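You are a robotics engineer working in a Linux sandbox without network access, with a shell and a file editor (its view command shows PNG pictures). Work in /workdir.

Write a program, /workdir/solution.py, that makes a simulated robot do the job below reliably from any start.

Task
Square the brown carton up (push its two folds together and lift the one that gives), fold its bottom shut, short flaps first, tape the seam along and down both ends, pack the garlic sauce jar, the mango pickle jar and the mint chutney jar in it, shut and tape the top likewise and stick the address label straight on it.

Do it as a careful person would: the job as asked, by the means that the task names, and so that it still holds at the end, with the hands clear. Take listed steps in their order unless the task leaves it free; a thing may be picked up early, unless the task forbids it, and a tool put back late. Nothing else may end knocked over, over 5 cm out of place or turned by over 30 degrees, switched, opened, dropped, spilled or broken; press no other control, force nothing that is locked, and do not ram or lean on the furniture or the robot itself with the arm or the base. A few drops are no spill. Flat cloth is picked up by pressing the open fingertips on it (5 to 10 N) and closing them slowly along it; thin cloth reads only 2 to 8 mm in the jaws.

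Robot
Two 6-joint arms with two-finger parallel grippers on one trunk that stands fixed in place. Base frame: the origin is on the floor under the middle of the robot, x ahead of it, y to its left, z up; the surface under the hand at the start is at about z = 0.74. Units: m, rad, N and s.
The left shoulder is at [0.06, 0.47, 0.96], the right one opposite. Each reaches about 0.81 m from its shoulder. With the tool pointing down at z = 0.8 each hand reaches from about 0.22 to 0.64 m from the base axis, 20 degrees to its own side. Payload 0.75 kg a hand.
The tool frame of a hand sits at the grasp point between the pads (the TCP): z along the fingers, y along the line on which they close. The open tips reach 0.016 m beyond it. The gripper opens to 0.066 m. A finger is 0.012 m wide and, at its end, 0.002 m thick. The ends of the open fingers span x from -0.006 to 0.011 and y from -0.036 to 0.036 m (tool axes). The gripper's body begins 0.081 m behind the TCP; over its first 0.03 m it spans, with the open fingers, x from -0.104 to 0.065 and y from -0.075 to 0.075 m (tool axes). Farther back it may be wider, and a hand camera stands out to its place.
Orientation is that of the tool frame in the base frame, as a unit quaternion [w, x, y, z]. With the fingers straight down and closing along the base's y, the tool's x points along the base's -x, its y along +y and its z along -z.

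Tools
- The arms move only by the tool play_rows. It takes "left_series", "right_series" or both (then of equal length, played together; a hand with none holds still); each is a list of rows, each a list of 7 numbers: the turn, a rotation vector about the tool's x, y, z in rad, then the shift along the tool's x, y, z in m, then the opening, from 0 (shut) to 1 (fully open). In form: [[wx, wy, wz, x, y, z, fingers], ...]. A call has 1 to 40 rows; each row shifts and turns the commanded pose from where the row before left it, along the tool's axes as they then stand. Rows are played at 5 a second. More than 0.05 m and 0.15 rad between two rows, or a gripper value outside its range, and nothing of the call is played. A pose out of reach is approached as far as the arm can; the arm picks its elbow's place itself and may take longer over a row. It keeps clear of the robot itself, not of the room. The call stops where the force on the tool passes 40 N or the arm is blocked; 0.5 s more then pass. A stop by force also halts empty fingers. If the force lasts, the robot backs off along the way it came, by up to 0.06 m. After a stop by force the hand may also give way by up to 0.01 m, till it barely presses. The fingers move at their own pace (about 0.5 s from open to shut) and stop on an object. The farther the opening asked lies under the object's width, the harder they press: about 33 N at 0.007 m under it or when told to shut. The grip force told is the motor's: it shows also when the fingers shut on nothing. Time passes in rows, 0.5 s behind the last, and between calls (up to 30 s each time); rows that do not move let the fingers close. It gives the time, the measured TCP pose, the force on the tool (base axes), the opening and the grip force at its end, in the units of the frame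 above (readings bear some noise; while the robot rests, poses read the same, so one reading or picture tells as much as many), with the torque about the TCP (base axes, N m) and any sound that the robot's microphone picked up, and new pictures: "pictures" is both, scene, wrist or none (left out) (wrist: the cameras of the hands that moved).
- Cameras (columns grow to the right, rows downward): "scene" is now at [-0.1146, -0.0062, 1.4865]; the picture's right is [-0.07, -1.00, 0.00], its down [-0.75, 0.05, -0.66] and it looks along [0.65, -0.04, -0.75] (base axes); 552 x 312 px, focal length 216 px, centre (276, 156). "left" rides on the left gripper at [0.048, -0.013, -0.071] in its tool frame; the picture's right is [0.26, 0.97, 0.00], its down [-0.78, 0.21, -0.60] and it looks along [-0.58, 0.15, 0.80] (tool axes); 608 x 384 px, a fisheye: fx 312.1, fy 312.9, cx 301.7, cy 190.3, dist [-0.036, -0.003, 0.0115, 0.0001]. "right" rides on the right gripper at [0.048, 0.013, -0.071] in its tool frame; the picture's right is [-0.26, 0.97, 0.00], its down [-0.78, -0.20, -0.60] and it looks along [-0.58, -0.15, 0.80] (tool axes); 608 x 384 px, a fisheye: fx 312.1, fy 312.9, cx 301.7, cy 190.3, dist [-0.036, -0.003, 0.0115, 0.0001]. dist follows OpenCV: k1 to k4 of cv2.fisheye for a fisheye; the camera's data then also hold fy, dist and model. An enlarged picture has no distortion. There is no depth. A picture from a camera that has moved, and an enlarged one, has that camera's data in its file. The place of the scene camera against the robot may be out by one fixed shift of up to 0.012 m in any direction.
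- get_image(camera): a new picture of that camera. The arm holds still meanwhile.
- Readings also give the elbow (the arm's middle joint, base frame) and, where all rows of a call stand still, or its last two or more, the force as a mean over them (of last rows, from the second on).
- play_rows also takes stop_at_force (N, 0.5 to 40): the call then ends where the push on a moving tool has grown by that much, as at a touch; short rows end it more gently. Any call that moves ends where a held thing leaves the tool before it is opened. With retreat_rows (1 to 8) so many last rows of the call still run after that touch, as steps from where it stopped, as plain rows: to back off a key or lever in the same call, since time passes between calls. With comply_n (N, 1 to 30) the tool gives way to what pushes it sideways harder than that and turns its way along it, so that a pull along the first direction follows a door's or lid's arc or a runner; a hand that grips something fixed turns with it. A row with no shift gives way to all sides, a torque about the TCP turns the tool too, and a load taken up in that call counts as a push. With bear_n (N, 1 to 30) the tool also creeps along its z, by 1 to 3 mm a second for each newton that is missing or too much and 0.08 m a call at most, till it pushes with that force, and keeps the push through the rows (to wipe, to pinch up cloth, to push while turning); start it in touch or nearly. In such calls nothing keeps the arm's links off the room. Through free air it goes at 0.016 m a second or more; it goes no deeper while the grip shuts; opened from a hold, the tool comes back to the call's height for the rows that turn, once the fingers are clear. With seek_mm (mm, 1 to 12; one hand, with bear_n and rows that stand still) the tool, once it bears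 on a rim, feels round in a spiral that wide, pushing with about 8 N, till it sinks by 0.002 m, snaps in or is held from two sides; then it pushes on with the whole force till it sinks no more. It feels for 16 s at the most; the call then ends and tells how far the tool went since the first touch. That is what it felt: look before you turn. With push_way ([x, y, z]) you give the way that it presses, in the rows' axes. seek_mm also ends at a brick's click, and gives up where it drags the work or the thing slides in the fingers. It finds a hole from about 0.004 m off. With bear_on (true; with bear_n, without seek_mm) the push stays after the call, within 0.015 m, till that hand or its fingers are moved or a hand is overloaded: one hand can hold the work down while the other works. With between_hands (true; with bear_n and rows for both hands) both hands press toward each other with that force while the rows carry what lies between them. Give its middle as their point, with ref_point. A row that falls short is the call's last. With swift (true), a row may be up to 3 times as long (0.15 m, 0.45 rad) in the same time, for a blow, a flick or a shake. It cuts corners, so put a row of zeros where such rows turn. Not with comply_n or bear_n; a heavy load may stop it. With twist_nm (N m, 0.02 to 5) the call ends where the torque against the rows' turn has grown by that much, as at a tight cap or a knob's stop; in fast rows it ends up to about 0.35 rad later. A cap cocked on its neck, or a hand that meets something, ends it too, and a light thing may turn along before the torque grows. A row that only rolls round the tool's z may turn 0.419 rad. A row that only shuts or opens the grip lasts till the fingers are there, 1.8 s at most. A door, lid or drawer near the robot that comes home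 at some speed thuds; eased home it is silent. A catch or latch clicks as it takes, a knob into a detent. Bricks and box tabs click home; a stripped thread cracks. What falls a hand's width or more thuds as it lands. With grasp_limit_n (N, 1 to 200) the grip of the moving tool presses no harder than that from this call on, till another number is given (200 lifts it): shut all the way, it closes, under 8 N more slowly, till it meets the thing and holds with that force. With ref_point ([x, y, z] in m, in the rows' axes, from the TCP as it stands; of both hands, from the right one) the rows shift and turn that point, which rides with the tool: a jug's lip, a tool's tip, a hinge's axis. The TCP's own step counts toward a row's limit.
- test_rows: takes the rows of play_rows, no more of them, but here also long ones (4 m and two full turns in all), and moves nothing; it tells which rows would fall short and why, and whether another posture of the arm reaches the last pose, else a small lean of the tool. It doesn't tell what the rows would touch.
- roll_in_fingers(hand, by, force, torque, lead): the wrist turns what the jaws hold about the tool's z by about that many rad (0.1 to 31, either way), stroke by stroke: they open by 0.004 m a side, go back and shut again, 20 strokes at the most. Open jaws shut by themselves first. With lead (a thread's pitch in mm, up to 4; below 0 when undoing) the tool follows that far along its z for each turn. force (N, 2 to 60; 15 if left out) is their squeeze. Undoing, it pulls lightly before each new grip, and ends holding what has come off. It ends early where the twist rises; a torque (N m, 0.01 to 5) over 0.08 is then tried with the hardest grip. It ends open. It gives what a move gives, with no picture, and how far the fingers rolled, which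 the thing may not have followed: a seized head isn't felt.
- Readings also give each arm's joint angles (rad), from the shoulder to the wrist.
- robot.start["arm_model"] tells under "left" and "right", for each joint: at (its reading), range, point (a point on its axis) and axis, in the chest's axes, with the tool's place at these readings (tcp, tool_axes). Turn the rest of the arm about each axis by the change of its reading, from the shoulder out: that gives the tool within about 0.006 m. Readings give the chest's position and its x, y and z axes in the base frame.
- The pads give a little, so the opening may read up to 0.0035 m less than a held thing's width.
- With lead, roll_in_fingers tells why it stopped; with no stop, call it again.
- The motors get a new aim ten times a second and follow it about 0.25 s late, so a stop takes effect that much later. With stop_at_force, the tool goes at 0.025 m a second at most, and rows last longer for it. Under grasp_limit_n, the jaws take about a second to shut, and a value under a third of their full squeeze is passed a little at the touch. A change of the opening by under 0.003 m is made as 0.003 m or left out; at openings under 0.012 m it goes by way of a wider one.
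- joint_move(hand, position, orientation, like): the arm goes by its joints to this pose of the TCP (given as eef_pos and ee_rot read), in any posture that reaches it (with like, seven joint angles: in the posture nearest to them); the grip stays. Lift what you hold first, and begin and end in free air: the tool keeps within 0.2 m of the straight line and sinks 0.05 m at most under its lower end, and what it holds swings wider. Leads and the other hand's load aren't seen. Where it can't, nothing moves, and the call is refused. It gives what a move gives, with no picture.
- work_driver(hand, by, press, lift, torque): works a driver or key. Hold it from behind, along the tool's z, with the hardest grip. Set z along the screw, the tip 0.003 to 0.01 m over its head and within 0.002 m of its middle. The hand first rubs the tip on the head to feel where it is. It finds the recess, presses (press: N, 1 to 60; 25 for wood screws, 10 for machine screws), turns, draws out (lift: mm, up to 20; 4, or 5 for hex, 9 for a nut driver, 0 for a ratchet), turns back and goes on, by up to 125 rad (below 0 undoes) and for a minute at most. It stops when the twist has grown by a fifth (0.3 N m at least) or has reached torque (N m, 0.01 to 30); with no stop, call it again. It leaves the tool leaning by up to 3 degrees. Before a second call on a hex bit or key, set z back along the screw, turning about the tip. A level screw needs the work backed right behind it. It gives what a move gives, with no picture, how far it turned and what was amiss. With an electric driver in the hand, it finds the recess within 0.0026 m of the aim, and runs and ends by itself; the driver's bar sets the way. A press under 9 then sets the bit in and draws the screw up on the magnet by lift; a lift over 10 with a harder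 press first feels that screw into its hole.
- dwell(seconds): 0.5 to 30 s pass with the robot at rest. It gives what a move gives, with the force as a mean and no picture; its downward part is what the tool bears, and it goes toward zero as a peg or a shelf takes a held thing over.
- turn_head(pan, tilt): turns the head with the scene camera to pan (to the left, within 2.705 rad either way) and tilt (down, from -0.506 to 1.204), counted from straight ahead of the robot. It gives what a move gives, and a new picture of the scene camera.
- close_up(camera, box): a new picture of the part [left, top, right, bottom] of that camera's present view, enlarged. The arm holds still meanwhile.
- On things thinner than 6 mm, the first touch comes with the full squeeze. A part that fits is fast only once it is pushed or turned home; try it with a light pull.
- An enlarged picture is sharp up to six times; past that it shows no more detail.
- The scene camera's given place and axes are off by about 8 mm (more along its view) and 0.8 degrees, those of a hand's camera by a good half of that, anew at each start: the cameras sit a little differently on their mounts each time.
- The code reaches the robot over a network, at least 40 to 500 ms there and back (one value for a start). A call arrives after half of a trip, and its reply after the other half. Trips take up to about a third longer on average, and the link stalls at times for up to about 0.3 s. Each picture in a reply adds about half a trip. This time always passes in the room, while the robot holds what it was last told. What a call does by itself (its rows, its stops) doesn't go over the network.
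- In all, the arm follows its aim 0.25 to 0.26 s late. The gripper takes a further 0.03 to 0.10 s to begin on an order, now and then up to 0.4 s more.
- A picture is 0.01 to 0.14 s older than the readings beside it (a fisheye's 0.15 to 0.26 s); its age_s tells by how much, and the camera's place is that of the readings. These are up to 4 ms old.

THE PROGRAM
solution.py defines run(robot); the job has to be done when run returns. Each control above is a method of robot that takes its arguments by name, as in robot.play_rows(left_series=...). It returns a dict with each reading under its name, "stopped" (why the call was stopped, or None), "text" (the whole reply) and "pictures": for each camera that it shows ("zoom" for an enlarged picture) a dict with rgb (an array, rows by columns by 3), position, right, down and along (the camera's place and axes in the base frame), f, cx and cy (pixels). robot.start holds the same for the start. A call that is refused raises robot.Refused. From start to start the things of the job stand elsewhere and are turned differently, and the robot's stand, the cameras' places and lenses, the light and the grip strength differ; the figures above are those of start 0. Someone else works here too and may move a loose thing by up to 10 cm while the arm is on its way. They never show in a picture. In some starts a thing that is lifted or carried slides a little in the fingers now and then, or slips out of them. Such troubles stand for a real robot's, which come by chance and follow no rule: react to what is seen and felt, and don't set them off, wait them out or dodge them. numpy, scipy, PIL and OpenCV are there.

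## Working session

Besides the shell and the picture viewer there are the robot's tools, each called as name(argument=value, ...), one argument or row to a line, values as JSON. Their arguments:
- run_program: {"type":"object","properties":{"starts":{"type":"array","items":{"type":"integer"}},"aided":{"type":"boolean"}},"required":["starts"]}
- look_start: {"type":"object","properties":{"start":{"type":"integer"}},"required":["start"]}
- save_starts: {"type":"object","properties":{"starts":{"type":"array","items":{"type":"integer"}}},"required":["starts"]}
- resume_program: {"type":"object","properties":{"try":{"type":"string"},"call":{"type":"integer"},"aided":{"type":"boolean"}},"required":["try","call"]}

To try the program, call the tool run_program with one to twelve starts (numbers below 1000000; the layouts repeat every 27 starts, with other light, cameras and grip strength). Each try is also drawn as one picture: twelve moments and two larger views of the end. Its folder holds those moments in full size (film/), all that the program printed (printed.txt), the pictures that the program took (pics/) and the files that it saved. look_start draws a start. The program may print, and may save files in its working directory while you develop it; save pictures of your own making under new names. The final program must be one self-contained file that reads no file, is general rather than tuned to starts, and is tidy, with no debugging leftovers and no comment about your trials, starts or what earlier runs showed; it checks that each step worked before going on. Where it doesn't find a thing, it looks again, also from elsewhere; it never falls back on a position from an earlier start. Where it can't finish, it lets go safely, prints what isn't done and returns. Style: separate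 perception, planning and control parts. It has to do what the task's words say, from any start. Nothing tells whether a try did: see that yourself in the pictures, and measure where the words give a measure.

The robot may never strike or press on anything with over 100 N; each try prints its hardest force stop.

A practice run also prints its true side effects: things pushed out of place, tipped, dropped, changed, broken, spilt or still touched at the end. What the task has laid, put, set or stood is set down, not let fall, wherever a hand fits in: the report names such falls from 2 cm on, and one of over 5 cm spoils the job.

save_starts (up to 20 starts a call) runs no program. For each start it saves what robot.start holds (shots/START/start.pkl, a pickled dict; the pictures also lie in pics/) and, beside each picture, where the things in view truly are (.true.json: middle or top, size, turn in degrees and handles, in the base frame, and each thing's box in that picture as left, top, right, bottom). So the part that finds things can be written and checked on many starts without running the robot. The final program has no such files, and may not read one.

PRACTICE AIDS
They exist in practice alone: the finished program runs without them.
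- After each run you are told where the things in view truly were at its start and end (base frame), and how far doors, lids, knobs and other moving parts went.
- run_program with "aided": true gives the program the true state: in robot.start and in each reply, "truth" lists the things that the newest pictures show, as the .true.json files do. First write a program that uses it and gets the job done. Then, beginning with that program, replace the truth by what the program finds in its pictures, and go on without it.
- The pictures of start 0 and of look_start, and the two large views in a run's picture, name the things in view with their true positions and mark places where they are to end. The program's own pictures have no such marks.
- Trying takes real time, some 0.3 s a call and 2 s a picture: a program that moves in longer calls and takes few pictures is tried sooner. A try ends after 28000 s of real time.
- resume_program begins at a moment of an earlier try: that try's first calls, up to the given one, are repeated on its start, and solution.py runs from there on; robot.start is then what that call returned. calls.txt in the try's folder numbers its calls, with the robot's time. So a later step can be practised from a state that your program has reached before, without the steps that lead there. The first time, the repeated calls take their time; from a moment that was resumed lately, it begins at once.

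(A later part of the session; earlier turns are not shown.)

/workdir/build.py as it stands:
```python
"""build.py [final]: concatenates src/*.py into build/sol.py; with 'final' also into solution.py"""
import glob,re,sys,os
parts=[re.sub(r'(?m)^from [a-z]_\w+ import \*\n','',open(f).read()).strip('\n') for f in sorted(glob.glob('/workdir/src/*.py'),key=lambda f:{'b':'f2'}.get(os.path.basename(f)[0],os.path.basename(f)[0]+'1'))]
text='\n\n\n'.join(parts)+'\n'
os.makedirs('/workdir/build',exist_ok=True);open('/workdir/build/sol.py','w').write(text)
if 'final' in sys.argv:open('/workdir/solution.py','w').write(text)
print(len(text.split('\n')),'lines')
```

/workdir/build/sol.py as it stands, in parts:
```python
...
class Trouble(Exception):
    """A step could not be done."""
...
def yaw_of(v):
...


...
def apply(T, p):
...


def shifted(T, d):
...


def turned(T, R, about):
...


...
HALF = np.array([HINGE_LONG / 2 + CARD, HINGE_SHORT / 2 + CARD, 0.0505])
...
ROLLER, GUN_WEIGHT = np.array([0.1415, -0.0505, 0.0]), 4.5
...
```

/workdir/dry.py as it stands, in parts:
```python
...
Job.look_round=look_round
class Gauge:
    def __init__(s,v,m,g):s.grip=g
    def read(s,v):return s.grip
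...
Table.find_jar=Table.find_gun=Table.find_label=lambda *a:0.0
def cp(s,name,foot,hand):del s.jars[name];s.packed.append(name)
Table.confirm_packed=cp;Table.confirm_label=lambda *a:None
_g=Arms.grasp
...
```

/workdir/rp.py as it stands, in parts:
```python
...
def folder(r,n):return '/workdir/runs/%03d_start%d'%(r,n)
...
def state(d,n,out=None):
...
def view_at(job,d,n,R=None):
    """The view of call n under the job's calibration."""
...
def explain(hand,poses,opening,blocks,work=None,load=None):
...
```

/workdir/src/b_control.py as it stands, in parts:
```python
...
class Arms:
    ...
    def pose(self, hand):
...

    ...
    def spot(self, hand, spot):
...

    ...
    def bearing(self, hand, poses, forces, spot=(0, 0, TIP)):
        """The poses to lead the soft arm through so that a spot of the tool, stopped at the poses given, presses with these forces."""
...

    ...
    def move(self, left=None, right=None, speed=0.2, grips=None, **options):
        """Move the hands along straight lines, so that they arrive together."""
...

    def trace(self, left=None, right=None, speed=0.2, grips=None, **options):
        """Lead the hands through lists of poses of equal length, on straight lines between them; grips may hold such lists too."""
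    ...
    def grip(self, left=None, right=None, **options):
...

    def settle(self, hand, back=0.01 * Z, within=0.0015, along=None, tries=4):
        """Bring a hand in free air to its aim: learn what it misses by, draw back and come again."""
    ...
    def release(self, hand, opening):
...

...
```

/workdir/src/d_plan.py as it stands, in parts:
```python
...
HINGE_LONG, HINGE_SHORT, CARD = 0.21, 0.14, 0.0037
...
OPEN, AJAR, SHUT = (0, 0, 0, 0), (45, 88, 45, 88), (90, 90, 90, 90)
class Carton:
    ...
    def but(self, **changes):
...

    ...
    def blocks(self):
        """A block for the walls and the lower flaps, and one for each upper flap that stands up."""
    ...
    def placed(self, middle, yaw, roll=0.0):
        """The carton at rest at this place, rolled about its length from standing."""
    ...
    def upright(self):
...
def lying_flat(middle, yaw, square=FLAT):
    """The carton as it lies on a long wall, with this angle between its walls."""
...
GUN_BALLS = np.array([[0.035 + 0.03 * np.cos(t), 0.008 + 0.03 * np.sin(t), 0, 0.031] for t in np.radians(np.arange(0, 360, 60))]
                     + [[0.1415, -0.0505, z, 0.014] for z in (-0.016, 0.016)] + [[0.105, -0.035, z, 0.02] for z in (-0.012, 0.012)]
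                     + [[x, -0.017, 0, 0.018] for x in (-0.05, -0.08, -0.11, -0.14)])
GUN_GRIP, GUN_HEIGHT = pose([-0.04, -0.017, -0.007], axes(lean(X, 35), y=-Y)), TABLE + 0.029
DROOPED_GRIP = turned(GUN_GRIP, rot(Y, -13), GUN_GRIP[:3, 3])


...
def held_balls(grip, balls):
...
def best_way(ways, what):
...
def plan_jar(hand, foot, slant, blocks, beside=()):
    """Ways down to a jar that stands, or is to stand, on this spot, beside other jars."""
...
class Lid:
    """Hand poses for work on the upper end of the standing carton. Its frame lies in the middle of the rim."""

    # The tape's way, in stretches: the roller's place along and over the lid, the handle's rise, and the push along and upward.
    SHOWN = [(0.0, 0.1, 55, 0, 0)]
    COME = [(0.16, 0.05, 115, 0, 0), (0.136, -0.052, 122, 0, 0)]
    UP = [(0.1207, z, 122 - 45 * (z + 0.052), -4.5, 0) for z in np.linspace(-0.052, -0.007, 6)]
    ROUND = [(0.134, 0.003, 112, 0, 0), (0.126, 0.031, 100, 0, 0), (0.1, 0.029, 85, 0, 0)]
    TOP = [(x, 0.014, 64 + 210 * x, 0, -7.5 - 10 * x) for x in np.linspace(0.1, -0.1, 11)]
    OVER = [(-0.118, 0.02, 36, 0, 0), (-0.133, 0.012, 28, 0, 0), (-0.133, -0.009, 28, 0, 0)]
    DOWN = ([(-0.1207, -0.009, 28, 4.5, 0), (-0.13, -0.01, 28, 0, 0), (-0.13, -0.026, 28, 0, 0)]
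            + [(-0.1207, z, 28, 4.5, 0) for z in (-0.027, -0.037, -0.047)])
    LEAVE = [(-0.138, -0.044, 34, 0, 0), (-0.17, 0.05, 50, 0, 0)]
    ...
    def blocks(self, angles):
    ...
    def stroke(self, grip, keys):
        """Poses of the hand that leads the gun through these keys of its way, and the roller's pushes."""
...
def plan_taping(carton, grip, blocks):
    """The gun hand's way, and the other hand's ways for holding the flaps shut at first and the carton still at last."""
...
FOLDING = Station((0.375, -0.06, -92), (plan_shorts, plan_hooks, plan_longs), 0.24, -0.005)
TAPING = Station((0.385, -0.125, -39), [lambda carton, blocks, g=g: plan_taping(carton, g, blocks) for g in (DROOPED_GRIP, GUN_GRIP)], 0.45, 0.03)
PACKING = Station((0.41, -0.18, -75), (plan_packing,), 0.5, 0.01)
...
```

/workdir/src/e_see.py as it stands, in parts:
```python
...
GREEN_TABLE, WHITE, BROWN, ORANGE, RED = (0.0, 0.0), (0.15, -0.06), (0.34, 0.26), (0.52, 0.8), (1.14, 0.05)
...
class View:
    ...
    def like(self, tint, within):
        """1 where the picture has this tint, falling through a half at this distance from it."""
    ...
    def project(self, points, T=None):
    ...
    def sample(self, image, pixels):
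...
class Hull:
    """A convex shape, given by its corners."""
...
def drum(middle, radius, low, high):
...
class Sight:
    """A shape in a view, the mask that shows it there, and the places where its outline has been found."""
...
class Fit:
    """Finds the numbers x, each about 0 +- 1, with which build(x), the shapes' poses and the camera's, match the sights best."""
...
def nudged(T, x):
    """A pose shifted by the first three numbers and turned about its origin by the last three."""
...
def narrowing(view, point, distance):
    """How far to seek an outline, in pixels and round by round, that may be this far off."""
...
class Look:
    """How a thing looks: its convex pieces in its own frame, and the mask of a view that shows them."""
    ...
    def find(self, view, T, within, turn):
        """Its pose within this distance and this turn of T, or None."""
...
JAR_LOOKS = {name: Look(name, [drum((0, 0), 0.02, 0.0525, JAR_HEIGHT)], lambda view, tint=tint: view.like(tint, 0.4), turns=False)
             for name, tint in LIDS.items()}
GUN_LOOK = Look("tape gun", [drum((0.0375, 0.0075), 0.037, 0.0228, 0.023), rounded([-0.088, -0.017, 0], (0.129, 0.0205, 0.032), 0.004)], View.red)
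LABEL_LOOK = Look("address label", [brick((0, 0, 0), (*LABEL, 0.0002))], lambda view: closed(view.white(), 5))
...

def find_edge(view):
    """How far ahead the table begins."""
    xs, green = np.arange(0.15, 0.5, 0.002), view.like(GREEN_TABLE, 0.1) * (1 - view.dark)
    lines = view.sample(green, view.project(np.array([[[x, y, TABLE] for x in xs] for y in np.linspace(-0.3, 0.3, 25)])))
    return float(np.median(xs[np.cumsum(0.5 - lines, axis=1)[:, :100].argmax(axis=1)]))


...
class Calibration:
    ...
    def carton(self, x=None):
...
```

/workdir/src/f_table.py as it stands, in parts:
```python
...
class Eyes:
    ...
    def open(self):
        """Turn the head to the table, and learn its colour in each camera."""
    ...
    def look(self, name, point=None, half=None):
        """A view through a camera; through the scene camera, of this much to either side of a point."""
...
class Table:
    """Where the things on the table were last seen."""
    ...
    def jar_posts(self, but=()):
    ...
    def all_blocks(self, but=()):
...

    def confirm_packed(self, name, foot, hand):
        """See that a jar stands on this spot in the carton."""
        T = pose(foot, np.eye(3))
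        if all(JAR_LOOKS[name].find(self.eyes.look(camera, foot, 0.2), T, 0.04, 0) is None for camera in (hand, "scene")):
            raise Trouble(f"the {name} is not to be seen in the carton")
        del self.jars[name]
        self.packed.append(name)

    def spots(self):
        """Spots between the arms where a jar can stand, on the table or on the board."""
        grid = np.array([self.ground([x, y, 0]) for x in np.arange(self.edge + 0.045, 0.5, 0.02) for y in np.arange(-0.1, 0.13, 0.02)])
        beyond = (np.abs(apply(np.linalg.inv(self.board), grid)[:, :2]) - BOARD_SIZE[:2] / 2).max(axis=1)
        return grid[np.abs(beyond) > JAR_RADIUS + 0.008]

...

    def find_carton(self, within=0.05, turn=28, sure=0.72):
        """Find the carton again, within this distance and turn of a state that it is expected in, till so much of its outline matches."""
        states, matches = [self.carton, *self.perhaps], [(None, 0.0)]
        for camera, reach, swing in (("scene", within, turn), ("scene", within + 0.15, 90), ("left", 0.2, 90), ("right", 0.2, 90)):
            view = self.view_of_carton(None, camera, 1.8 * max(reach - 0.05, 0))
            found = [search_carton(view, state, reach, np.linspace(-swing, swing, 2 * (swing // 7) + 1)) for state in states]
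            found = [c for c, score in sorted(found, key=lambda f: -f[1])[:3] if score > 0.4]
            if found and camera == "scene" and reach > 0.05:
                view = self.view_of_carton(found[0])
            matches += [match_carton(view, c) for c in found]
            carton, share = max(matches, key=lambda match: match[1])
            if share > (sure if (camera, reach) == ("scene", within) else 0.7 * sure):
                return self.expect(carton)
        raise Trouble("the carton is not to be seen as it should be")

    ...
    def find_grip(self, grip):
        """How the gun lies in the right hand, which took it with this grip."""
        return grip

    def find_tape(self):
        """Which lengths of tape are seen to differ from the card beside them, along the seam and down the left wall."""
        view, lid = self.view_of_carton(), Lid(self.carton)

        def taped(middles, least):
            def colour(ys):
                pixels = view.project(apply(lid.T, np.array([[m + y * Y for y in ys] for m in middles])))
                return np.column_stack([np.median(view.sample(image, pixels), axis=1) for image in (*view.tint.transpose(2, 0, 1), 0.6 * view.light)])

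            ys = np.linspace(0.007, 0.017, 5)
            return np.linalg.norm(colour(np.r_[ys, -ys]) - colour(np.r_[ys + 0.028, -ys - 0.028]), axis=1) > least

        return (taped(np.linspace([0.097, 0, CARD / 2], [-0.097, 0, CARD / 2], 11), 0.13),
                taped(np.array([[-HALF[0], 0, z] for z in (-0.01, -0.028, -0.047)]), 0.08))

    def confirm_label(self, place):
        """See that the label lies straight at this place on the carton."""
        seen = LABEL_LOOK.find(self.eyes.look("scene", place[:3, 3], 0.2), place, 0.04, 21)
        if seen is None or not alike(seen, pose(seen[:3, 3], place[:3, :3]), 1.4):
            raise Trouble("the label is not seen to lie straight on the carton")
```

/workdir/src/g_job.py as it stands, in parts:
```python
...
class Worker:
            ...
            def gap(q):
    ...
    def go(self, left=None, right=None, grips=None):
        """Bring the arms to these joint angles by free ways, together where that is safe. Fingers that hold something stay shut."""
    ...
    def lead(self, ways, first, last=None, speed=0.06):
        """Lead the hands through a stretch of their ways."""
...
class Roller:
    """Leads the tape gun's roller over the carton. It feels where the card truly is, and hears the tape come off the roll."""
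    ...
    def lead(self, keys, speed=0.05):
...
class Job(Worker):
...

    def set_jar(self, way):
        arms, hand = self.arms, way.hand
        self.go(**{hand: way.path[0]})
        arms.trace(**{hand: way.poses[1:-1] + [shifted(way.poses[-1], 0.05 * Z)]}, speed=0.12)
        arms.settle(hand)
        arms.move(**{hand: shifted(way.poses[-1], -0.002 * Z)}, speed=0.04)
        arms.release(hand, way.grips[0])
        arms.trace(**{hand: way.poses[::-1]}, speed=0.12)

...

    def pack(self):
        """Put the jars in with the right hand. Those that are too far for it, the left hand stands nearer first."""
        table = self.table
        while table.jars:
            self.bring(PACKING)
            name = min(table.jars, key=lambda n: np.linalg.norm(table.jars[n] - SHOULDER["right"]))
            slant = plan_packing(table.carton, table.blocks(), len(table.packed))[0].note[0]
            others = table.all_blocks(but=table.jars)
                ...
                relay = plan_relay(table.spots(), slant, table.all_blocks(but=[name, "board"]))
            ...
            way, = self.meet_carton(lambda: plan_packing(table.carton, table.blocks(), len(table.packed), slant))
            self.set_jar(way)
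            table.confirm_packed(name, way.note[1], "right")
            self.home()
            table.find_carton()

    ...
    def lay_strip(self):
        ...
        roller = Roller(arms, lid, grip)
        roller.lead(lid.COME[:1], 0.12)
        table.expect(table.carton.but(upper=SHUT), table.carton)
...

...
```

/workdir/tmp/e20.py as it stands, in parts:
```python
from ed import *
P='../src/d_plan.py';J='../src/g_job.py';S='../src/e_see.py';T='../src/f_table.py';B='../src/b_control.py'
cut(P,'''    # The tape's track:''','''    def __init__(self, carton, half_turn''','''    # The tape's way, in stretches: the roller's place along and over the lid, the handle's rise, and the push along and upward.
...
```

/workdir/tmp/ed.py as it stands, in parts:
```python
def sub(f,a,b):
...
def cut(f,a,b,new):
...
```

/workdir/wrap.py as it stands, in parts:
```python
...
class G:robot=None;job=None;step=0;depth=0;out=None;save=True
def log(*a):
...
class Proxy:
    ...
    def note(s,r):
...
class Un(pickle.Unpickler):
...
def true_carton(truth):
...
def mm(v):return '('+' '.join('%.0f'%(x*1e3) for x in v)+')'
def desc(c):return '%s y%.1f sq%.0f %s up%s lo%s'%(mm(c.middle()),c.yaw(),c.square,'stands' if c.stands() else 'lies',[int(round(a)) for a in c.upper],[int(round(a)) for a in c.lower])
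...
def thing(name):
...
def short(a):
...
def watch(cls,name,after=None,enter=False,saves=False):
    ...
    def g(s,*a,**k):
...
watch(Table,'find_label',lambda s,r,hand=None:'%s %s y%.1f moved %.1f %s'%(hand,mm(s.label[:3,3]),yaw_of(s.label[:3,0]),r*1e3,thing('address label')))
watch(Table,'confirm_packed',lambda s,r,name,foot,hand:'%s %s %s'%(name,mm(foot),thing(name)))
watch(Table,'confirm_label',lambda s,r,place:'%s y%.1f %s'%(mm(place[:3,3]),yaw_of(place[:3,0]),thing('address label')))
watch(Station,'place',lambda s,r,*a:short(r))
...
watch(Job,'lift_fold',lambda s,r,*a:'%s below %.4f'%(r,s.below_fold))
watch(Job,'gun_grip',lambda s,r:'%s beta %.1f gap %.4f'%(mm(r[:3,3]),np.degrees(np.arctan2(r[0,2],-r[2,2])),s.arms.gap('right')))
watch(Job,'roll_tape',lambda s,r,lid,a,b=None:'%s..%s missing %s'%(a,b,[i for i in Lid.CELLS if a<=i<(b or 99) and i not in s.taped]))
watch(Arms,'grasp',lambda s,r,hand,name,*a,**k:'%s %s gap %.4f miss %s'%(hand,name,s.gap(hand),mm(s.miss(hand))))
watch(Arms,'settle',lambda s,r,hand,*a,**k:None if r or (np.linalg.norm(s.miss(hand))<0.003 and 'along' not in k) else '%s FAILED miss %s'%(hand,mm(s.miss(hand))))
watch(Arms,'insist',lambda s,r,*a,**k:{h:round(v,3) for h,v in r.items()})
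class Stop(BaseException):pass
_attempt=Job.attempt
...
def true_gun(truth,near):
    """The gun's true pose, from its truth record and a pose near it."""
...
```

View /workdir/tmp/m.png

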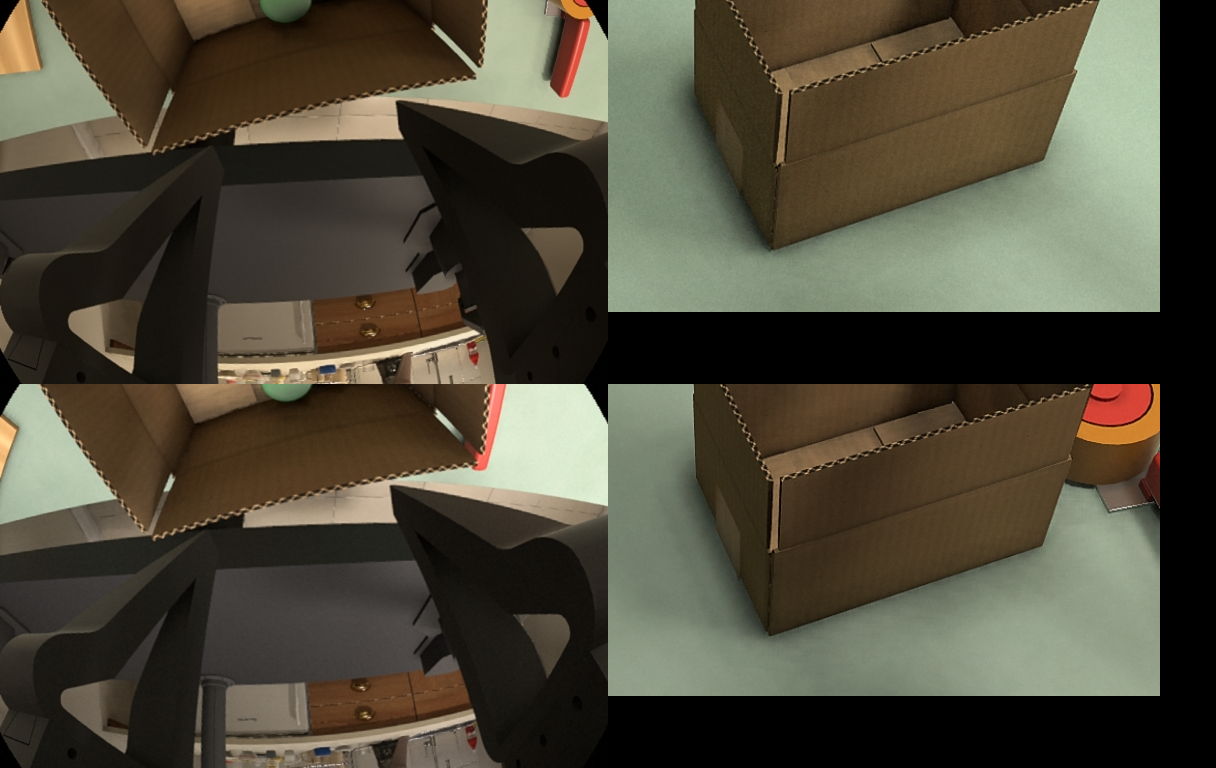

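```bash
cd /workdir/tmp; cat > e21.py <<'E'
from ed import *
sub('e_see.py','''def find_edge(view):''','''def fit_grip(view, hand, grip):
    """The hand's pose on the gun that it took with this grip and that has drooped since, and the share of the outline that is found."""
    red = view.red()
    sights = [Sight(view, Hull(GUN_ROLL), np.maximum(view.like(ORANGE, 0.35), red))] + [Sight(view, Hull(p), red) for p in GUN_LOOK.pieces]

    def fit(droop):
        def build(x):
            gun = hand @ np.linalg.inv(drooped(grip, droop + 6 * x[0]))
            return nudged(gun, x[1:] * np.repeat([0.003, 0.012], 3))[None], view.T

        return Fit(sights, build, 7, narrowing(view, hand[:3, 3], 0.012))

    best = max(map(fit, (0, 6, 12, 18)), key=lambda f: f.matched)
    return np.linalg.inv(best.poses[0]) @ hand, best.share


def find_edge(view):''')
sub('e_see.py','''GUN_LOOK = Look(''','''GUN_ROLL = drum((0.0347, 0.008), 0.055, -0.024, 0.022)
GUN_LOOK = Look(''')
sub('d_plan.py','''DROOPED_GRIP = turned(GUN_GRIP, rot(Y, -13), GUN_GRIP[:3, 3])
''','''

def drooped(grip, angle):
    """The grip after the gun's head has sunk by this angle round the line between the fingers."""
    return turned(grip, rot(Y, -angle), grip[:3, 3])
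''')
sub('d_plan.py','(DROOPED_GRIP, GUN_GRIP)','(drooped(GUN_GRIP, 13), GUN_GRIP)')
cut('f_table.py','''        return grip
''','''
    def find_tape''','''        hand = self.eyes.arms.pose("right")
        seen, share = fit_grip(self.eyes.look("scene", apply(hand @ np.linalg.inv(grip), [0.0, 0, 0]), 0.3), hand, grip)
        if share < 0.25:
            raise Trouble("the tape gun is not to be seen in the hand")
        return seen
''')
cut('f_table.py','''    def confirm_packed''','''    def spots''','''    def jar_stands(self, name, foot, hand):
        """Whether a hand's camera sees a jar stand on this spot."""
        return JAR_LOOKS[name].find(self.eyes.look(hand), pose(foot, np.eye(3)), 0.03, 0) is not None

''')
cut('g_job.py','''    def set_jar''','''    def pack''','''    def set_jar(self, way, foot):
        """Set the jar down on this spot and leave it. Gives whether it is seen to stand there."""
        arms, hand, name = self.arms, way.hand, self.arms.arm[way.hand].holds
        self.go(**{hand: way.path[0]})
        arms.trace(**{hand: way.poses[1:-1] + [shifted(way.poses[-1], 0.05 * Z)]}, speed=0.12)
        arms.settle(hand)
        arms.move(**{hand: shifted(way.poses[-1], -0.002 * Z)}, speed=0.04)
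        arms.release(hand, way.grips[0])
        self.table.jars[name] = foot
        arms.move(**{hand: shifted(way.poses[-1], 0.035 * Z)}, speed=0.08)
        stands = self.table.jar_stands(name, foot, hand)
        arms.trace(**{hand: way.poses[-2::-1]}, speed=0.12)
        return stands

    def stand_jar(self, hand, foot, slant):
        table = self.table
        self.set_jar(best_way(plan_jar(hand, foot, slant, table.all_blocks(but=table.jars), table.jar_posts()), "stand a jar down"), foot)

''')
sub('g_job.py','''            self.set_jar(way)
            table.confirm_packed(name, way.note[1], "right")
''','''            stands = self.set_jar(way, way.note[1])
            del table.jars[name]
            table.packed.append(name)
            if not stands:
                raise Trouble(f"the {name} is in the carton, but is not seen to stand")
''')
E
cat ed.py; python3 e21.py; sed -n '/def find_grip/,/def find_tape/p' ../src/f_table.py; sed -n '/def set_jar/,/def find_gun/p' ../src/g_job.py | tail -32
```

```text
def sub(f,a,b):
    f='/workdir/src/'+f;s=open(f).read();assert s.count(a)==1,(f,a,s.count(a));open(f,'w').write(s.replace(a,b))
def cut(f,a,b,new):
    f='/workdir/src/'+f;s=open(f).read();assert s.count(a)==1,(f,a,s.count(a));i=s.index(a);j=s.index(b,i) if b else len(s);open(f,'w').write(s[:i]+new+s[j:])
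    def find_grip(self, grip):
        """How the gun lies in the right hand, which took it with this grip."""
        hand = self.eyes.arms.pose("right")
        seen, share = fit_grip(self.eyes.look("scene", apply(hand @ np.linalg.inv(grip), [0.0, 0, 0]), 0.3), hand, grip)
        if share < 0.25:
            raise Trouble("the tape gun is not to be seen in the hand")
        return seen

    def find_tape(self):
        return stands

    def stand_jar(self, hand, foot, slant):
        table = self.table
        self.set_jar(best_way(plan_jar(hand, foot, slant, table.all_blocks(but=table.jars), table.jar_posts()), "stand a jar down"), foot)

    def pack(self):
        """Put the jars in with the right hand. Those that are too far for it, the left hand stands nearer first."""
        table = self.table
        while table.jars:
            self.bring(PACKING)
            name = min(table.jars, key=lambda n: np.linalg.norm(table.jars[n] - SHOULDER["right"]))
            slant = plan_packing(table.carton, table.blocks(), len(table.packed))[0].note[0]
            others = table.all_blocks(but=table.jars)
            if merit_of(lambda: plan_jar("right", table.jars[name], slant, others, table.jar_posts(but=[name]))[:1]) < 0.35:
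                relay = plan_relay(table.spots(), slant, table.all_blocks(but=[name, "board"]))
                self.take_jar("left", name, 20)
                self.stand_jar("left", relay, 20)
                self.home()
            self.take_jar("right", name, slant)
            way, = self.meet_carton(lambda: plan_packing(table.carton, table.blocks(), len(table.packed), slant))
            stands = self.set_jar(way, way.note[1])
            del table.jars[name]
            table.packed.append(name)
            if not stands:
                raise Trouble(f"the {name} is in the carton, but is not seen to stand")
            self.home()
            table.find_carton()

    # ---- taping

    def find_gun(self, hand):
```

```bash
cd /workdir/tmp; cat > e22.py <<'E'
from ed import *
sub('g_job.py','''        self.table.jars[name] = foot
        arms.move(**{hand: shifted(way.poses[-1], 0.035 * Z)}''','''        self.table.note_jar(name, foot)
        arms.move(**{hand: shifted(way.poses[-1], 0.035 * Z)}''')
sub('g_job.py','''            stands = self.set_jar(way, way.note[1])
            del table.jars[name]
            table.packed.append(name)
            if not stands:
''','''            if not self.set_jar(way, way.note[1]):
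''')
sub('f_table.py','''    def jar_stands(''','''    def note_jar(self, name, foot):
        """Note where a jar has been stood, on the table or in the carton."""
        self.jars[name] = foot
        if (np.abs(apply(np.linalg.inv(self.carton.K), foot)) < HALF).all():
            self.packed.append(name)
            del self.jars[name]

    def jar_stands(''')
sub('f_table.py','''apply(hand @ np.linalg.inv(grip), [0.0, 0, 0]), 0.3)''','''(hand @ np.linalg.inv(grip))[:3, 3], 0.3)''')
E
python3 e22.py; cd ..; python3 - <<'E'
s=open('wrap.py').read()
a=s.index("watch(Job,'gun_grip'");b=s.index("watch(Arms,'grasp'")
s=s[:a]+'''def beta(r):return np.degrees(np.arctan2(r[0,2],-r[2,2]))
def true_grip(arms,near):
    T=arms.pose('right');TG=true_gun(G.robot.now,T@np.linalg.inv(near));return None if TG is None else np.linalg.inv(TG)@T
def gdesc(g):return 'none' if g is None else '%s beta %.1f roller-in-hand %s'%(mm(g[:3,3]),beta(g),mm(apply(np.linalg.inv(g),ROLLER)))
def roller_line(ro):
    G.robot.now=ro.arms.reading.get('truth',[]);TG=true_gun(G.robot.now,ro.arms.pose('right')@np.linalg.inv(ro.grip));tc=true_carton(G.robot.now)
    s='felt %s gap %.4f'%(mm(np.linalg.inv(ro.lid.T)[:3,:3]@ro.felt),ro.arms.gap('right'))
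    if TG is None or tc is None:return s
    R=tc[0][:3,:3]*np.sign(np.diag(tc[0][:3,:3].T@ro.lid.T[:3,:3]));p=R.T@(apply(TG,ROLLER)-tc[0][:3,3])-HALF[2]*Z
    return s+' TRUE roller %s axis %s carton %s y%.1f'%(mm(p),(R.T@TG[:3,2]).round(2),mm(tc[0][:3,3]),yaw_of(R[:,0]))
watch(Table,'find_grip',lambda s,r,g:gdesc(r)+' | TRUE '+gdesc(true_grip(s.eyes.arms,r)))
watch(Roller,'roll',lambda s,r,key,times=1:'(%.0f %.0f) x%g rips %d %s'%(key[0]*1e3,key[1]*1e3,times,r,roller_line(s)))
watch(Job,'lay_strip',lambda s,r:r,enter=True)
watch(Table,'find_tape',lambda s,r:'%s %s'%(r[0].astype(int),r[1].astype(int)))
watch(Table,'jar_stands',lambda s,r,name,foot,hand:'%s %s %s %s'%(r,name,mm(foot),thing(name)))
'''+s[b:]
s=s.replace("watch(Arms,'insist',lambda s,r,*a,**k:{h:round(v,3) for h,v in r.items()})\n","").replace("watch(Table,'confirm_packed',lambda s,r,name,foot,hand:'%s %s %s'%(name,mm(foot),thing(name)))\n","")
open('wrap.py','w').write(s)
s=open('dry.py').read()
a=s.index('class Gauge');b=s.index('def find_carton')
s=s[:a]+'''Table.find_grip=lambda s,g:drooped(g,8)
Table.find_tape=lambda s:(np.ones(11,bool),np.ones(3,bool))
def roll(s,key,times=1):
    (T,),(push,)=s.lid.stroke(s.grip,[key]);s.arms.trace(right=s.arms.bearing('right',[T],push*times,s.spot),speed=0.04);return 1
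Roller.roll=roll
'''+s[b:]
s=s.replace("def cp(s,name,foot,hand):del s.jars[name];s.packed.append(name)\nTable.confirm_packed=cp;","Table.jar_stands=lambda *a:True;")
open('dry.py','w').write(s)
E
python3 build.py; (timeout 280 python3 dry.py 0 3 21 23 > tmp/d1.txt 2>&1 &  timeout 280 python3 dry.py 1 4 22 26 > tmp/d2.txt 2>&1; wait); cat tmp/d1.txt tmp/d2.txt | cut -c1-200; grep -h "LIMIT\|JUMP" tmp/dry*/log.txt | head
```

```text
2645 lines
layout 0
08:11:03 [63] Trouble in taping the bottom: there is no place for the carton where the hands can work on it
[63] Trouble in taping the bottom: there is no place for the carton where the hands can work on it
[63] Trouble in taping the bottom: there is no place for the carton where the hands can work on it
[63] Trouble in taping the bottom: there is no place for the carton where the hands can work on it
[63] Trouble in taping the bottom: there is no place for the carton where the hands can work on it
[75] Not done: taping the bottom, turning the carton over, packing the jars, folding the top shut, taping the top, 
steps 0:6 1:57 2:134 3:164 cpu 15 08:11:18
layout 3
08:11:18 [70] Trouble in taping the bottom: there is no place for the carton where the hands can work on it
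[70] Trouble in taping the bottom: there is no place for the carton where the hands can work on it
[70] Trouble in taping the bottom: there is no place for the carton where the hands can work on it
[70] Trouble in taping the bottom: there is no place for the carton where the hands can work on it
[70] Trouble in taping the bottom: there is no place for the carton where the hands can work on it
[83] Not done: taping the bottom, turning the carton over, packing the jars, folding the top shut, taping the top, 
steps 0:6 1:73 2:153 3:192 cpu 30 08:11:34
layout 21
08:11:34 [69] Trouble in taping the bottom: there is no place for the carton where the hands can work on it
[69] Trouble in taping the bottom: there is no place for the carton where the hands can work on it
[69] Trouble in taping the bottom: there is no place for the carton where the hands can work on it
[69] Trouble in taping the bottom: there is no place for the carton where the hands can work on it
[69] Trouble in taping the bottom: there is no place for the carton where the hands can work on it
[81] Not done: taping the bottom, turning the carton over, packing the jars, folding the top shut, taping the top, 
steps 0:5 1:72 2:152 3:182 cpu 46 08:11:51
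layout 23
08:11:51 [71] Trouble in taping the bottom: there is no place for the carton where the hands can work on it
[71] Trouble in taping the bottom: there is no place for the carton where the hands can work on it
[71] Trouble in taping the bottom: there is no place for the carton where the hands can work on it
[71] Trouble in taping the bottom: there is no place for the carton where the hands can work on it
[71] Trouble in taping the bottom: there is no place for the carton where the hands can work on it
[84] Not done: taping the bottom, turning the carton over, packing the jars, folding the top shut, taping the top, 
steps 0:5 1:75 2:156 3:196 cpu 65 08:12:10
layout 1
08:11:03 [69] Trouble in taping the bottom: there is no place for the carton where the hands can work on it
[69] Trouble in taping the bottom: there is no place for the carton where the hands can work on it
[69] Trouble in taping the bottom: there is no place for the carton where the hands can work on it
[69] Trouble in taping the bottom: there is no place for the carton where the hands can work on it
[69] Trouble in taping the bottom: there is no place for the carton where the hands can work on it
[81] Not done: taping the bottom, turning the carton over, packing the jars, folding the top shut, taping the top, 
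steps 0:5 1:72 2:148 3:178 cpu 19 08:11:21
layout 4
08:11:21 [70] Trouble in taping the bottom: there is no place for the carton where the hands can work on it
[70] Trouble in taping the bottom: there is no place for the carton where the hands can work on it
[70] Trouble in taping the bottom: there is no place for the carton where the hands can work on it
[70] Trouble in taping the bottom: there is no place for the carton where the hands can work on it
[70] Trouble in taping the bottom: there is no place for the carton where the hands can work on it
[83] Not done: taping the bottom, turning the carton over, packing the jars, folding the top shut, taping the top, 
steps 0:5 1:72 2:151 3:191 cpu 37 08:11:40
layout 22
08:11:40 [69] Trouble in taping the bottom: there is no place for the carton where the hands can work on it
[69] Trouble in taping the bottom: there is no place for the carton where the hands can work on it
[69] Trouble in taping the bottom: there is no place for the carton where the hands can work on it
[69] Trouble in taping the bottom: there is no place for the carton where the hands can work on it
[69] Trouble in taping the bottom: there is no place for the carton where the hands can work on it
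[81] Not done: taping the bottom, turning the carton over, packing the jars, folding the top shut, taping the top, 
steps 0:5 1:72 2:147 3:177 cpu 54 08:12:00
layout 26
08:12:00 [70] Trouble in taping the bottom: there is no place for the carton where the hands can work on it
[70] Trouble in taping the bottom: there is no place for the carton where the hands can work on it
[70] Trouble in taping the bottom: there is no place for the carton where the hands can work on it
[70] Trouble in taping the bottom: there is no place for the carton where the hands can work on it
[70] Trouble in taping the bottom: there is no place for the carton where the hands can work on it
[83] Not done: taping the bottom, turning the carton over, packing the jars, folding the top shut, taping the top, 
steps 0:5 1:115 2:189 3:189 cpu 83 08:12:30
```

```bash
cd /workdir/tmp; cat > r13.py <<'E'
import sys;sys.path.insert(0,'/workdir')
from rp import *
# find_tape offline: first find_carton state after each taping
for n in (216,217,219,221,223,238,242):
    d=folder(85,n);L=open(d+'/log.txt').read().split('\n');seen=False
    for i,l in enumerate(L):
        if '> lay_gun' in l:seen=True
        if seen and ' find_carton ' in l and 'stands' in l:
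            seen=False;k=int(l.split()[0]);job=state(d,k);v=view_at(job,d,k);t=job.table;t.view_of_carton=lambda *a:v
            lid=Lid(t.carton)
            def diff(middles):
                def colour(ys):
                    px=v.project(apply(lid.T,np.array([[m+y*Y for y in ys] for m in middles])))
                    return np.column_stack([np.median(v.sample(im,px),axis=1) for im in (*v.tint.transpose(2,0,1),0.6*v.light)])
                ys=np.linspace(.007,.017,5);return np.linalg.norm(colour(np.r_[ys,-ys])-colour(np.r_[ys+.028,-ys-.028]),axis=1).round(2)
            print(n,k,[int(a) for a in t.carton.upper],diff(np.linspace([.097,0,CARD/2],[-.097,0,CARD/2],11)),diff(np.array([[-HALF[0],0,z] for z in (-.01,-.028,-.047)])))
E
python3 r13.py
```

```text
216 394 [53, 88, 50, 90] [0.97 1.55 0.29 0.12 0.22 0.09 0.13 0.18 0.11 0.12 0.89] [0.02 0.01 0.02]
217 510 [47, 90, 49, 86] [0.04 0.05 0.07 0.06 1.32 1.52 0.73 1.2  0.09 0.08 0.17] [0.34 0.02 0.01]
217 543 [47, 90, 48, 86] [0.05 0.05 0.06 0.06 1.29 1.46 0.74 1.22 0.1  0.07 0.07] [0.34 0.01 0.02]
217 574 [47, 90, 48, 86] [0.05 0.05 0.07 0.07 1.32 1.53 0.73 1.22 0.09 0.08 0.06] [0.34 0.01 0.01]
219 322 [53, 86, 46, 80] [0.07 0.21 0.22 0.17 0.24 0.19 0.23 0.21 0.17 0.35 0.88] [0.07 0.02 0.03]
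219 351 [53, 86, 46, 80] [0.07 0.22 0.25 0.15 0.2  0.18 0.22 0.2  0.17 0.37 0.88] [0.04 0.01 0.02]
219 379 [53, 86, 46, 80] [0.07 0.23 0.24 0.15 0.2  0.19 0.21 0.19 0.18 0.36 0.91] [0.03 0.02 0.01]
219 409 [53, 86, 46, 80] [0.06 0.22 0.24 0.15 0.21 0.19 0.22 0.2  0.17 0.35 0.88] [0.05 0.01 0.01]
221 145 [5, 0, -4, 0] [0.28 0.11 0.07 0.06 0.06 0.09 0.09 0.11 0.05 0.03 0.23] [0.13 0.15 0.29]
221 352 [85, 87, 79, 86] [0.62 0.62 0.62 0.62 0.61 0.63 0.62 0.6  0.62 0.62 0.62] [0.11 0.15 0.16]
221 439 [90, 90, 90, 90] [0.63 0.63 0.63 0.61 0.61 0.61 0.62 0.63 0.62 0.62 0.64] [0.1  0.12 0.15]
223 355 [90, 90, 90, 90] [0.62 0.62 0.62 0.62 0.62 0.63 0.62 0.62 0.62 0.62 0.63] [0.15 0.18 0.16]
238 419 [51, 86, 50, 90] [0.03 0.02 0.02 0.02 0.76 0.7  0.1  0.01 0.01 0.11 0.79] [0.01 0.01 0.01]
238 510 [89, 87, 79, 90] [0.63 0.62 0.62 0.62 0.62 0.62 0.62 0.61 0.61 0.61 0.61] [0.08 0.11 0.12]
238 601 [90, 90, 90, 90] [0.63 0.62 0.62 0.62 0.62 0.62 0.62 0.61 0.61 0.61 0.62] [0.09 0.11 0.12]
242 235 [4, 0, -2, 0] [0.18 0.2  0.19 0.15 0.05 0.09 0.08 0.05 0.06 0.02 0.2 ] [0.21 0.01 0.29]
242 422 [84, 87, 80, 80] [0.62 0.61 0.62 0.62 0.61 0.61 0.61 0.6  0.6  0.6  0.61] [0.14 0.16 0.18]
242 512 [85, 87, 81, 80] [0.62 0.61 0.61 0.62 0.61 0.61 0.61 0.59 0.6  0.6  0.61] [0.1  0.13 0.13]
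242 600 [84, 87, 81, 80] [0.62 0.61 0.61 0.61 0.6  0.61 0.61 0.6  0.6  0.6  0.61] [0.09 0.12 0.14]
```

```bash
cd /workdir/tmp; cat > t1.py <<'E'
import sys;sys.path.insert(0,'/workdir')
from rp import *
c=lying_flat([0.45,-0.1],-90).but(square=90.).placed((0.385,-0.125),-39,180).upright()
print(desc(c))
lid=Lid(c);blocks=CLUTTER
for b in (0,13):
    g=drooped(GUN_GRIP,b);keys=lid.SHOWN+lid.STROKE;poses=lid.stroke(g,keys)[0];flat=lid.blocks(SHUT)
    print('droop',b);explain('right',poses,0.33,blocks,[flat]*len(keys),held_balls(g,GUN_BALLS))
    explain('right',poses[1:],0.33,blocks,[flat]*len(keys),held_balls(g,GUN_BALLS))
    try:print([short(w) for w in plan_taping(c,g,blocks)])
    except Trouble as e:print(e)
E
python3 t1.py; sed -n '/^def joint_paths/,/^def plan_sliding/p' ../src/d_plan.py | head -110
```

```text
(385 -125 861) y-39.0 sq90 stands up[0, 0, 0, 0] lo[0, 0, 0, 0]
droop 0
  no path
  ease/room/own/work [1.24 5.21 2.64 5.18] [14  1 31  2] of 33 [ 0.1  0.4  1.2  1.   1.2 -0.8] [ 1.6  0.3  1.4 -1.1  1.2  0.7]
no hand finds a way to lead the gun over the carton
droop 13
  no path
  ease/room/own/work [1.05 5.21 2.64 5.84] [ 0  1 31  2] of 33 [ 0.1  0.6  0.8  0.8  1.5 -0.6] [ 1.6  0.4  1.1 -0.9  1.4  0.5]
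no hand finds a way to lead the gun over the carton
```

```bash
cd /workdir/tmp; sed -n '/^class Way/,/^def way_beside/p' ../src/c_space.py ../src/d_plan.py | head -90; grep -n "def joint_paths" -A22 ../src/*.py | cut -d- -f3- | head -30
```

```text
class Way:
    """A joint path for one hand and how good it is: 1 with room and ease to spare, under 0 if it cannot be taken."""

    def __init__(self, hand, poses, path, opening, load, merit, note):
        self.hand, self.poses, self.path, self.merit, self.note = hand, poses, path, merit, note
        self.grips = list(np.broadcast_to(opening, len(poses)))
        self.balls = [arm_balls(hand, q, g, load) for q, g in zip(path, self.grips)]


def find_ways(hand, choices, opening, blocks, work=None, load=None, tight=None):
    """Ways for (poses, cost, note) choices, the best first.

    For each pose, work holds blocks that only fingers and load may touch, and tight holds blocks that the fingers pass closely."""
    ways = []
    for poses, cost, note in choices:
        for path in joint_paths(hand, poses):
            merit = min(min(ease(hand, q) for q in path) / 0.25, 1.0)
            if merit < 0:
                continue
            way = Way(hand, poses, path, opening, load, merit, note)
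            gaps = [room_gap(np.vstack(way.balls), blocks)] + [own_gap(hand, b) for b in way.balls]
            for i, balls in enumerate(way.balls):
                gaps.append(0.01 + room_gap(balls[FINGERS:FINGERS + len(HAND_BALLS)], [TABLE_TOP] + (work[i] if work else [])))
                gaps.append(3 * room_gap(balls[:FINGERS], tight[i] if tight else []))
            way.merit = min(merit, min(gaps) / 0.03)
            if way.merit > 0:
                way.merit -= cost
                ways.append(way)
    return best_first(ways)


def best_first(ways):
    return sorted(ways, key=lambda w: -w.merit)


def best_way(ways, what):
    if not ways:
        raise Trouble(f"no hand finds a way to {what}")
    return ways[0]


def best_pair(choices, most=12):
    """Of pairs of lists of left and right ways, the best two ways that keep the arms apart when they are taken in step."""
    best = None
    for a, b in itertools.chain(*(itertools.product(lefts[:most], rights[:most]) for lefts, rights in choices)):
        merit = min(a.merit, b.merit) + 0.2 * max(a.merit, b.merit)
        if best is None or merit > best[0]:
            gap = min(ball_gap(p, q) for p, q in zip(a.balls, b.balls))
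            merit += min(gap / 0.03 - 1, 0)
            if gap > 0 and (best is None or merit > best[0]):
                best = (merit, a, b)
    if best is None:
        raise Trouble("the hands find no way round the carton")
    return best[1:]


def way_beside(ways, balls):
../src/c_space.py:85:def joint_paths(hand, poses):
    """The unbroken joint paths through a list of poses, one for each way of the wrist."""
    found = []
    for q in postures(hand, poses[0]):
        path = [q]
        for T in poses[1:]:
            q = inverse(hand, T, path[-1])
            if q is None or np.abs(q - path[-1]).max() > 1.2:
                break
            path.append(q)
        if len(path) == len(poses) and all(within_limits(q) for q in path):
            found.append(path)
    return found


def between(a, b, step=0.08):
    n = int(np.abs((b - a) * [1.5, 1.5, 1, 0.6, 0.6, 0.4]).max() / step) + 2
    return [a + (b - a) * t for t in np.linspace(0, 1, n)]


def find_route(start, goal, gap, wanted=0.03):
    """Joint angles to pass on the way to a goal so that gap(q) stays near what is wanted or what the ends allow."""
    ends = [(q, min(gap(q), wanted)) for q in (start, goal)]
```

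```bash
cd /workdir/tmp; cat > e23.py <<'E'
from ed import *
sub('d_plan.py','SHOWN = [(0.0, 0.1, 55, 0, 0)]','SHOWN = [(0.0, 0.1, 55, 0, 0), (0.09, 0.095, 85, 0, 0)]')
sub('g_job.py','roller.lead(lid.COME[:1], 0.12)','roller.lead(lid.SHOWN[1:] + lid.COME[:1], 0.15)')
cut('f_table.py','''        def taped(middles, least):''','''    def confirm_label''','''        def contrast(middles):
            def colour(ys):
                pixels = view.project(apply(lid.T, np.array([[m + y * Y for y in ys] for m in middles])))
                return np.column_stack([np.median(view.sample(image, pixels), axis=1) for image in (*view.tint.transpose(2, 0, 1), 0.6 * view.light)])

            ys = np.linspace(0.007, 0.017, 5)
            return colour(np.r_[ys, -ys]) - colour(np.r_[ys + 0.028, -ys - 0.028])

        top = contrast(np.linspace([0.097, 0, CARD / 2], [-0.097, 0, CARD / 2], 11))
        wall = contrast(np.array([[-HALF[0], 0, z] for z in (-0.01, -0.028, -0.047)]))
        return top[:, 1] > 0.3, np.linalg.norm(wall, axis=1) > 0.065

''')
E
python3 e23.py; cd ..; python3 build.py; (timeout 280 python3 dry.py 0 3 21 23 > tmp/d1.txt 2>&1 &  timeout 280 python3 dry.py 1 4 22 26 > tmp/d2.txt 2>&1; wait); cat tmp/d1.txt tmp/d2.txt | cut -c1-200; grep -h "LIMIT\|JUMP" tmp/dry*/log.txt | head
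```

```text
2646 lines
```

```bash
cd /workdir; tail -3 tmp/dry0/log.txt tmp/dry1/log.txt | cut -c1-200; cat tmp/d1.txt tmp/d2.txt; ls -la tmp/d1.txt tmp/d2.txt; ps aux | grep dry.py | head
```

```text
-rw-r--r-- 1 agent agent 0 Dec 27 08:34 tmp/d1.txt
-rw-r--r-- 1 agent agent 0 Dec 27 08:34 tmp/d2.txt
agent    13772  0.0  0.0   4320  2608 ?        S    08:39   0:00 grep dry.pytail: option used in invalid context -- 3
```

```bash
cd /workdir; for n in 0 1; do wc -l tmp/dry$n/log.txt; sed -n '/== taping the bottom/,$p' tmp/dry$n/log.txt | cut -c1-160 | head -40; done
```

```text
122 tmp/dry0/log.txt
  51   134 == taping the bottom
  51   134 > bring TAPING
  51   134   place [(385 -95 861) y-39.0 sq97 stands up[45, 88, 45, 88] lo[0, 0, 0, 0] 0.768] [8s]
  51   134   > carry (385 -95 861) y-39.0 sq97 stands up[45, 88, 45, 88] lo[0, 0, 0, 0]
  51   134     > start r:(8,60,1,0.08):0.74
  54   141     grasp right carton gap 0.0036 miss (-0 -0 -0) 
  59   151     carton (385 -95 861) y-39.0 sq97 stands up[45, 88, 45, 88] lo[0, 0, 0, 0]
  59   151 > take_gun
  59   151   > start r:0:0.88
  63   162   grasp right tape gun gap 0.0220 miss (-0 -0 -0) 
  64   164 > lay_strip
  64   164   > start r:None:1.00
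  67   178   > start l:(-0.06,0,0,40,-1):0.80
  92   237   > start l:(0.03,0.05,-50,40,1):0.80
 105   266 lay_strip (6, 6) [3s]
 105   266 > lay_gun (477 -486 769)
 113   291 carton (385 -95 861) y-39.0 sq97 stands up[90, 90, 90, 90] lo[0, 0, 0, 0]
 113   291 == turning the carton over
 113   291 > start l:(60,0,-1):0.97 r:(150,10):0.16
 116   310 carton (430 -140 815) y-74.0 sq97 lies up[90, 90, 90, 90] lo[0, 0, 0, 0]
 116   310 > bring PACKING
 116   310   place [(410 -180 792) y-75.0 sq97 lies up[90, 90, 90, 90] lo[0, 0, 0, 0] 0.6204] 
 116   310   > carry (410 -180 792) y-75.0 sq97 lies up[90, 90, 90, 90] lo[0, 0, 0, 0]
 116   310     > start r:(6,60,1,0.0):0.31
 119   320     grasp right carton gap 0.0036 miss (-0 0 -0) 
 124   333     carton (410 -180 792) y-75.0 sq83 stands up[0, 0, 0, 0] lo[90, 90, 90, 90]
 124   333 == packing the jars
 124   333 > bring PACKING
 124   333 > take_jar left mint chutney jar 20
 124   333   > start l:120:1.00
 128   340   grasp left mint chutney jar gap 0.0395 miss (-0 0 0) 
 129   342 > stand_jar left (305 0 740) 20
 136   356 > take_jar right mint chutney jar 16
 136   356   > start r:165:0.97
 140   367   grasp right mint chutney jar gap 0.0395 miss (-0 -0 -0) 
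 141   369 > start r:(16,array([0.3772,-0.1888,0.7437]),0.012:2.20
 149   394 carton (410 -180 792) y-75.0 sq83 stands up[0, 0, 0, 0] lo[90, 90, 90, 90]
 149   394 > bring PACKING
 149   394 > take_jar left mango pickle jar 20
 149   394   > start l:120:1.00
134 tmp/dry1/log.txt
  57   148 == taping the bottom
  57   148 > bring TAPING
  57   148   place [(385 -155 861) y-53.0 sq97 stands up[45, 88, 45, 88] lo[0, 0, 0, 0] 0.3192] [10s]
  57   148   > carry (385 -155 861) y-53.0 sq97 stands up[45, 88, 45, 88] lo[0, 0, 0, 0]
  57   148     > start l:(10,45,1,0.08):0.78
  60   156     grasp left carton gap 0.0036 miss (-0 0 0) 
  65   169     carton (385 -155 861) y-53.0 sq97 stands up[45, 88, 45, 88] lo[0, 0, 0, 0]
  65   169 > take_gun
  65   169   > start r:-8:0.76
  69   180   grasp right tape gun gap 0.0220 miss (-0 0 -0) 
  70   182 > lay_strip
  70   182   > start r:None:1.00
  73   195   > start l:(-0.035,0,0,50,-1):0.75
  97   254   > start l:(0.0,0.05,-50,60,1):0.32
 110   285 lay_strip (6, 6) 
 110   285 > lay_gun (459 -518 769)
 118   309 carton (385 -155 861) y-53.0 sq97 stands up[90, 90, 90, 90] lo[0, 0, 0, 0]
 118   309 == turning the carton over
 118   309 > start l:(60,0,-1):0.97 r:(210,-10):0.33
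 121   327 carton (430 -140 815) y-60.0 sq97 lies up[90, 90, 90, 90] lo[0, 0, 0, 0]
 121   327 > bring PACKING
 121   327   place [(410 -180 792) y-75.0 sq97 lies up[90, 90, 90, 90] lo[0, 0, 0, 0] 1] 
 121   327   > carry (410 -180 792) y-75.0 sq97 lies up[90, 90, 90, 90] lo[0, 0, 0, 0]
 121   327     > start r:(6,45,1,0.0):0.69
 124   335     grasp right carton gap 0.0036 miss (-0 0 -0) 
 129   348     carton (410 -180 792) y-75.0 sq83 stands up[0, 0, 0, 0] lo[90, 90, 90, 90]
 129   348 == packing the jars
 129   348 > bring PACKING
 129   348 > take_jar left mint chutney jar 20
 129   348   > start l:105:1.00
 133   355   grasp left mint chutney jar gap 0.0395 miss (-0 0 0) 
 134   357 > stand_jar left (316 0 740) 20
 141   372 > take_jar right mint chutney jar 16
 141   372   > start r:165:0.83
 145   383   grasp right mint chutney jar gap 0.0395 miss (-0 -0 -0) 
 146   385 > start r:(16,array([0.3772,-0.1888,0.7437]),0.012:2.20
 154   410 carton (410 -180 792) y-75.0 sq83 stands up[0, 0, 0, 0] lo[90, 90, 90, 90]
 154   410 > bring PACKING
 154   410 > take_jar left mango pickle jar 20
 154   410   > start l:165:1.00
```

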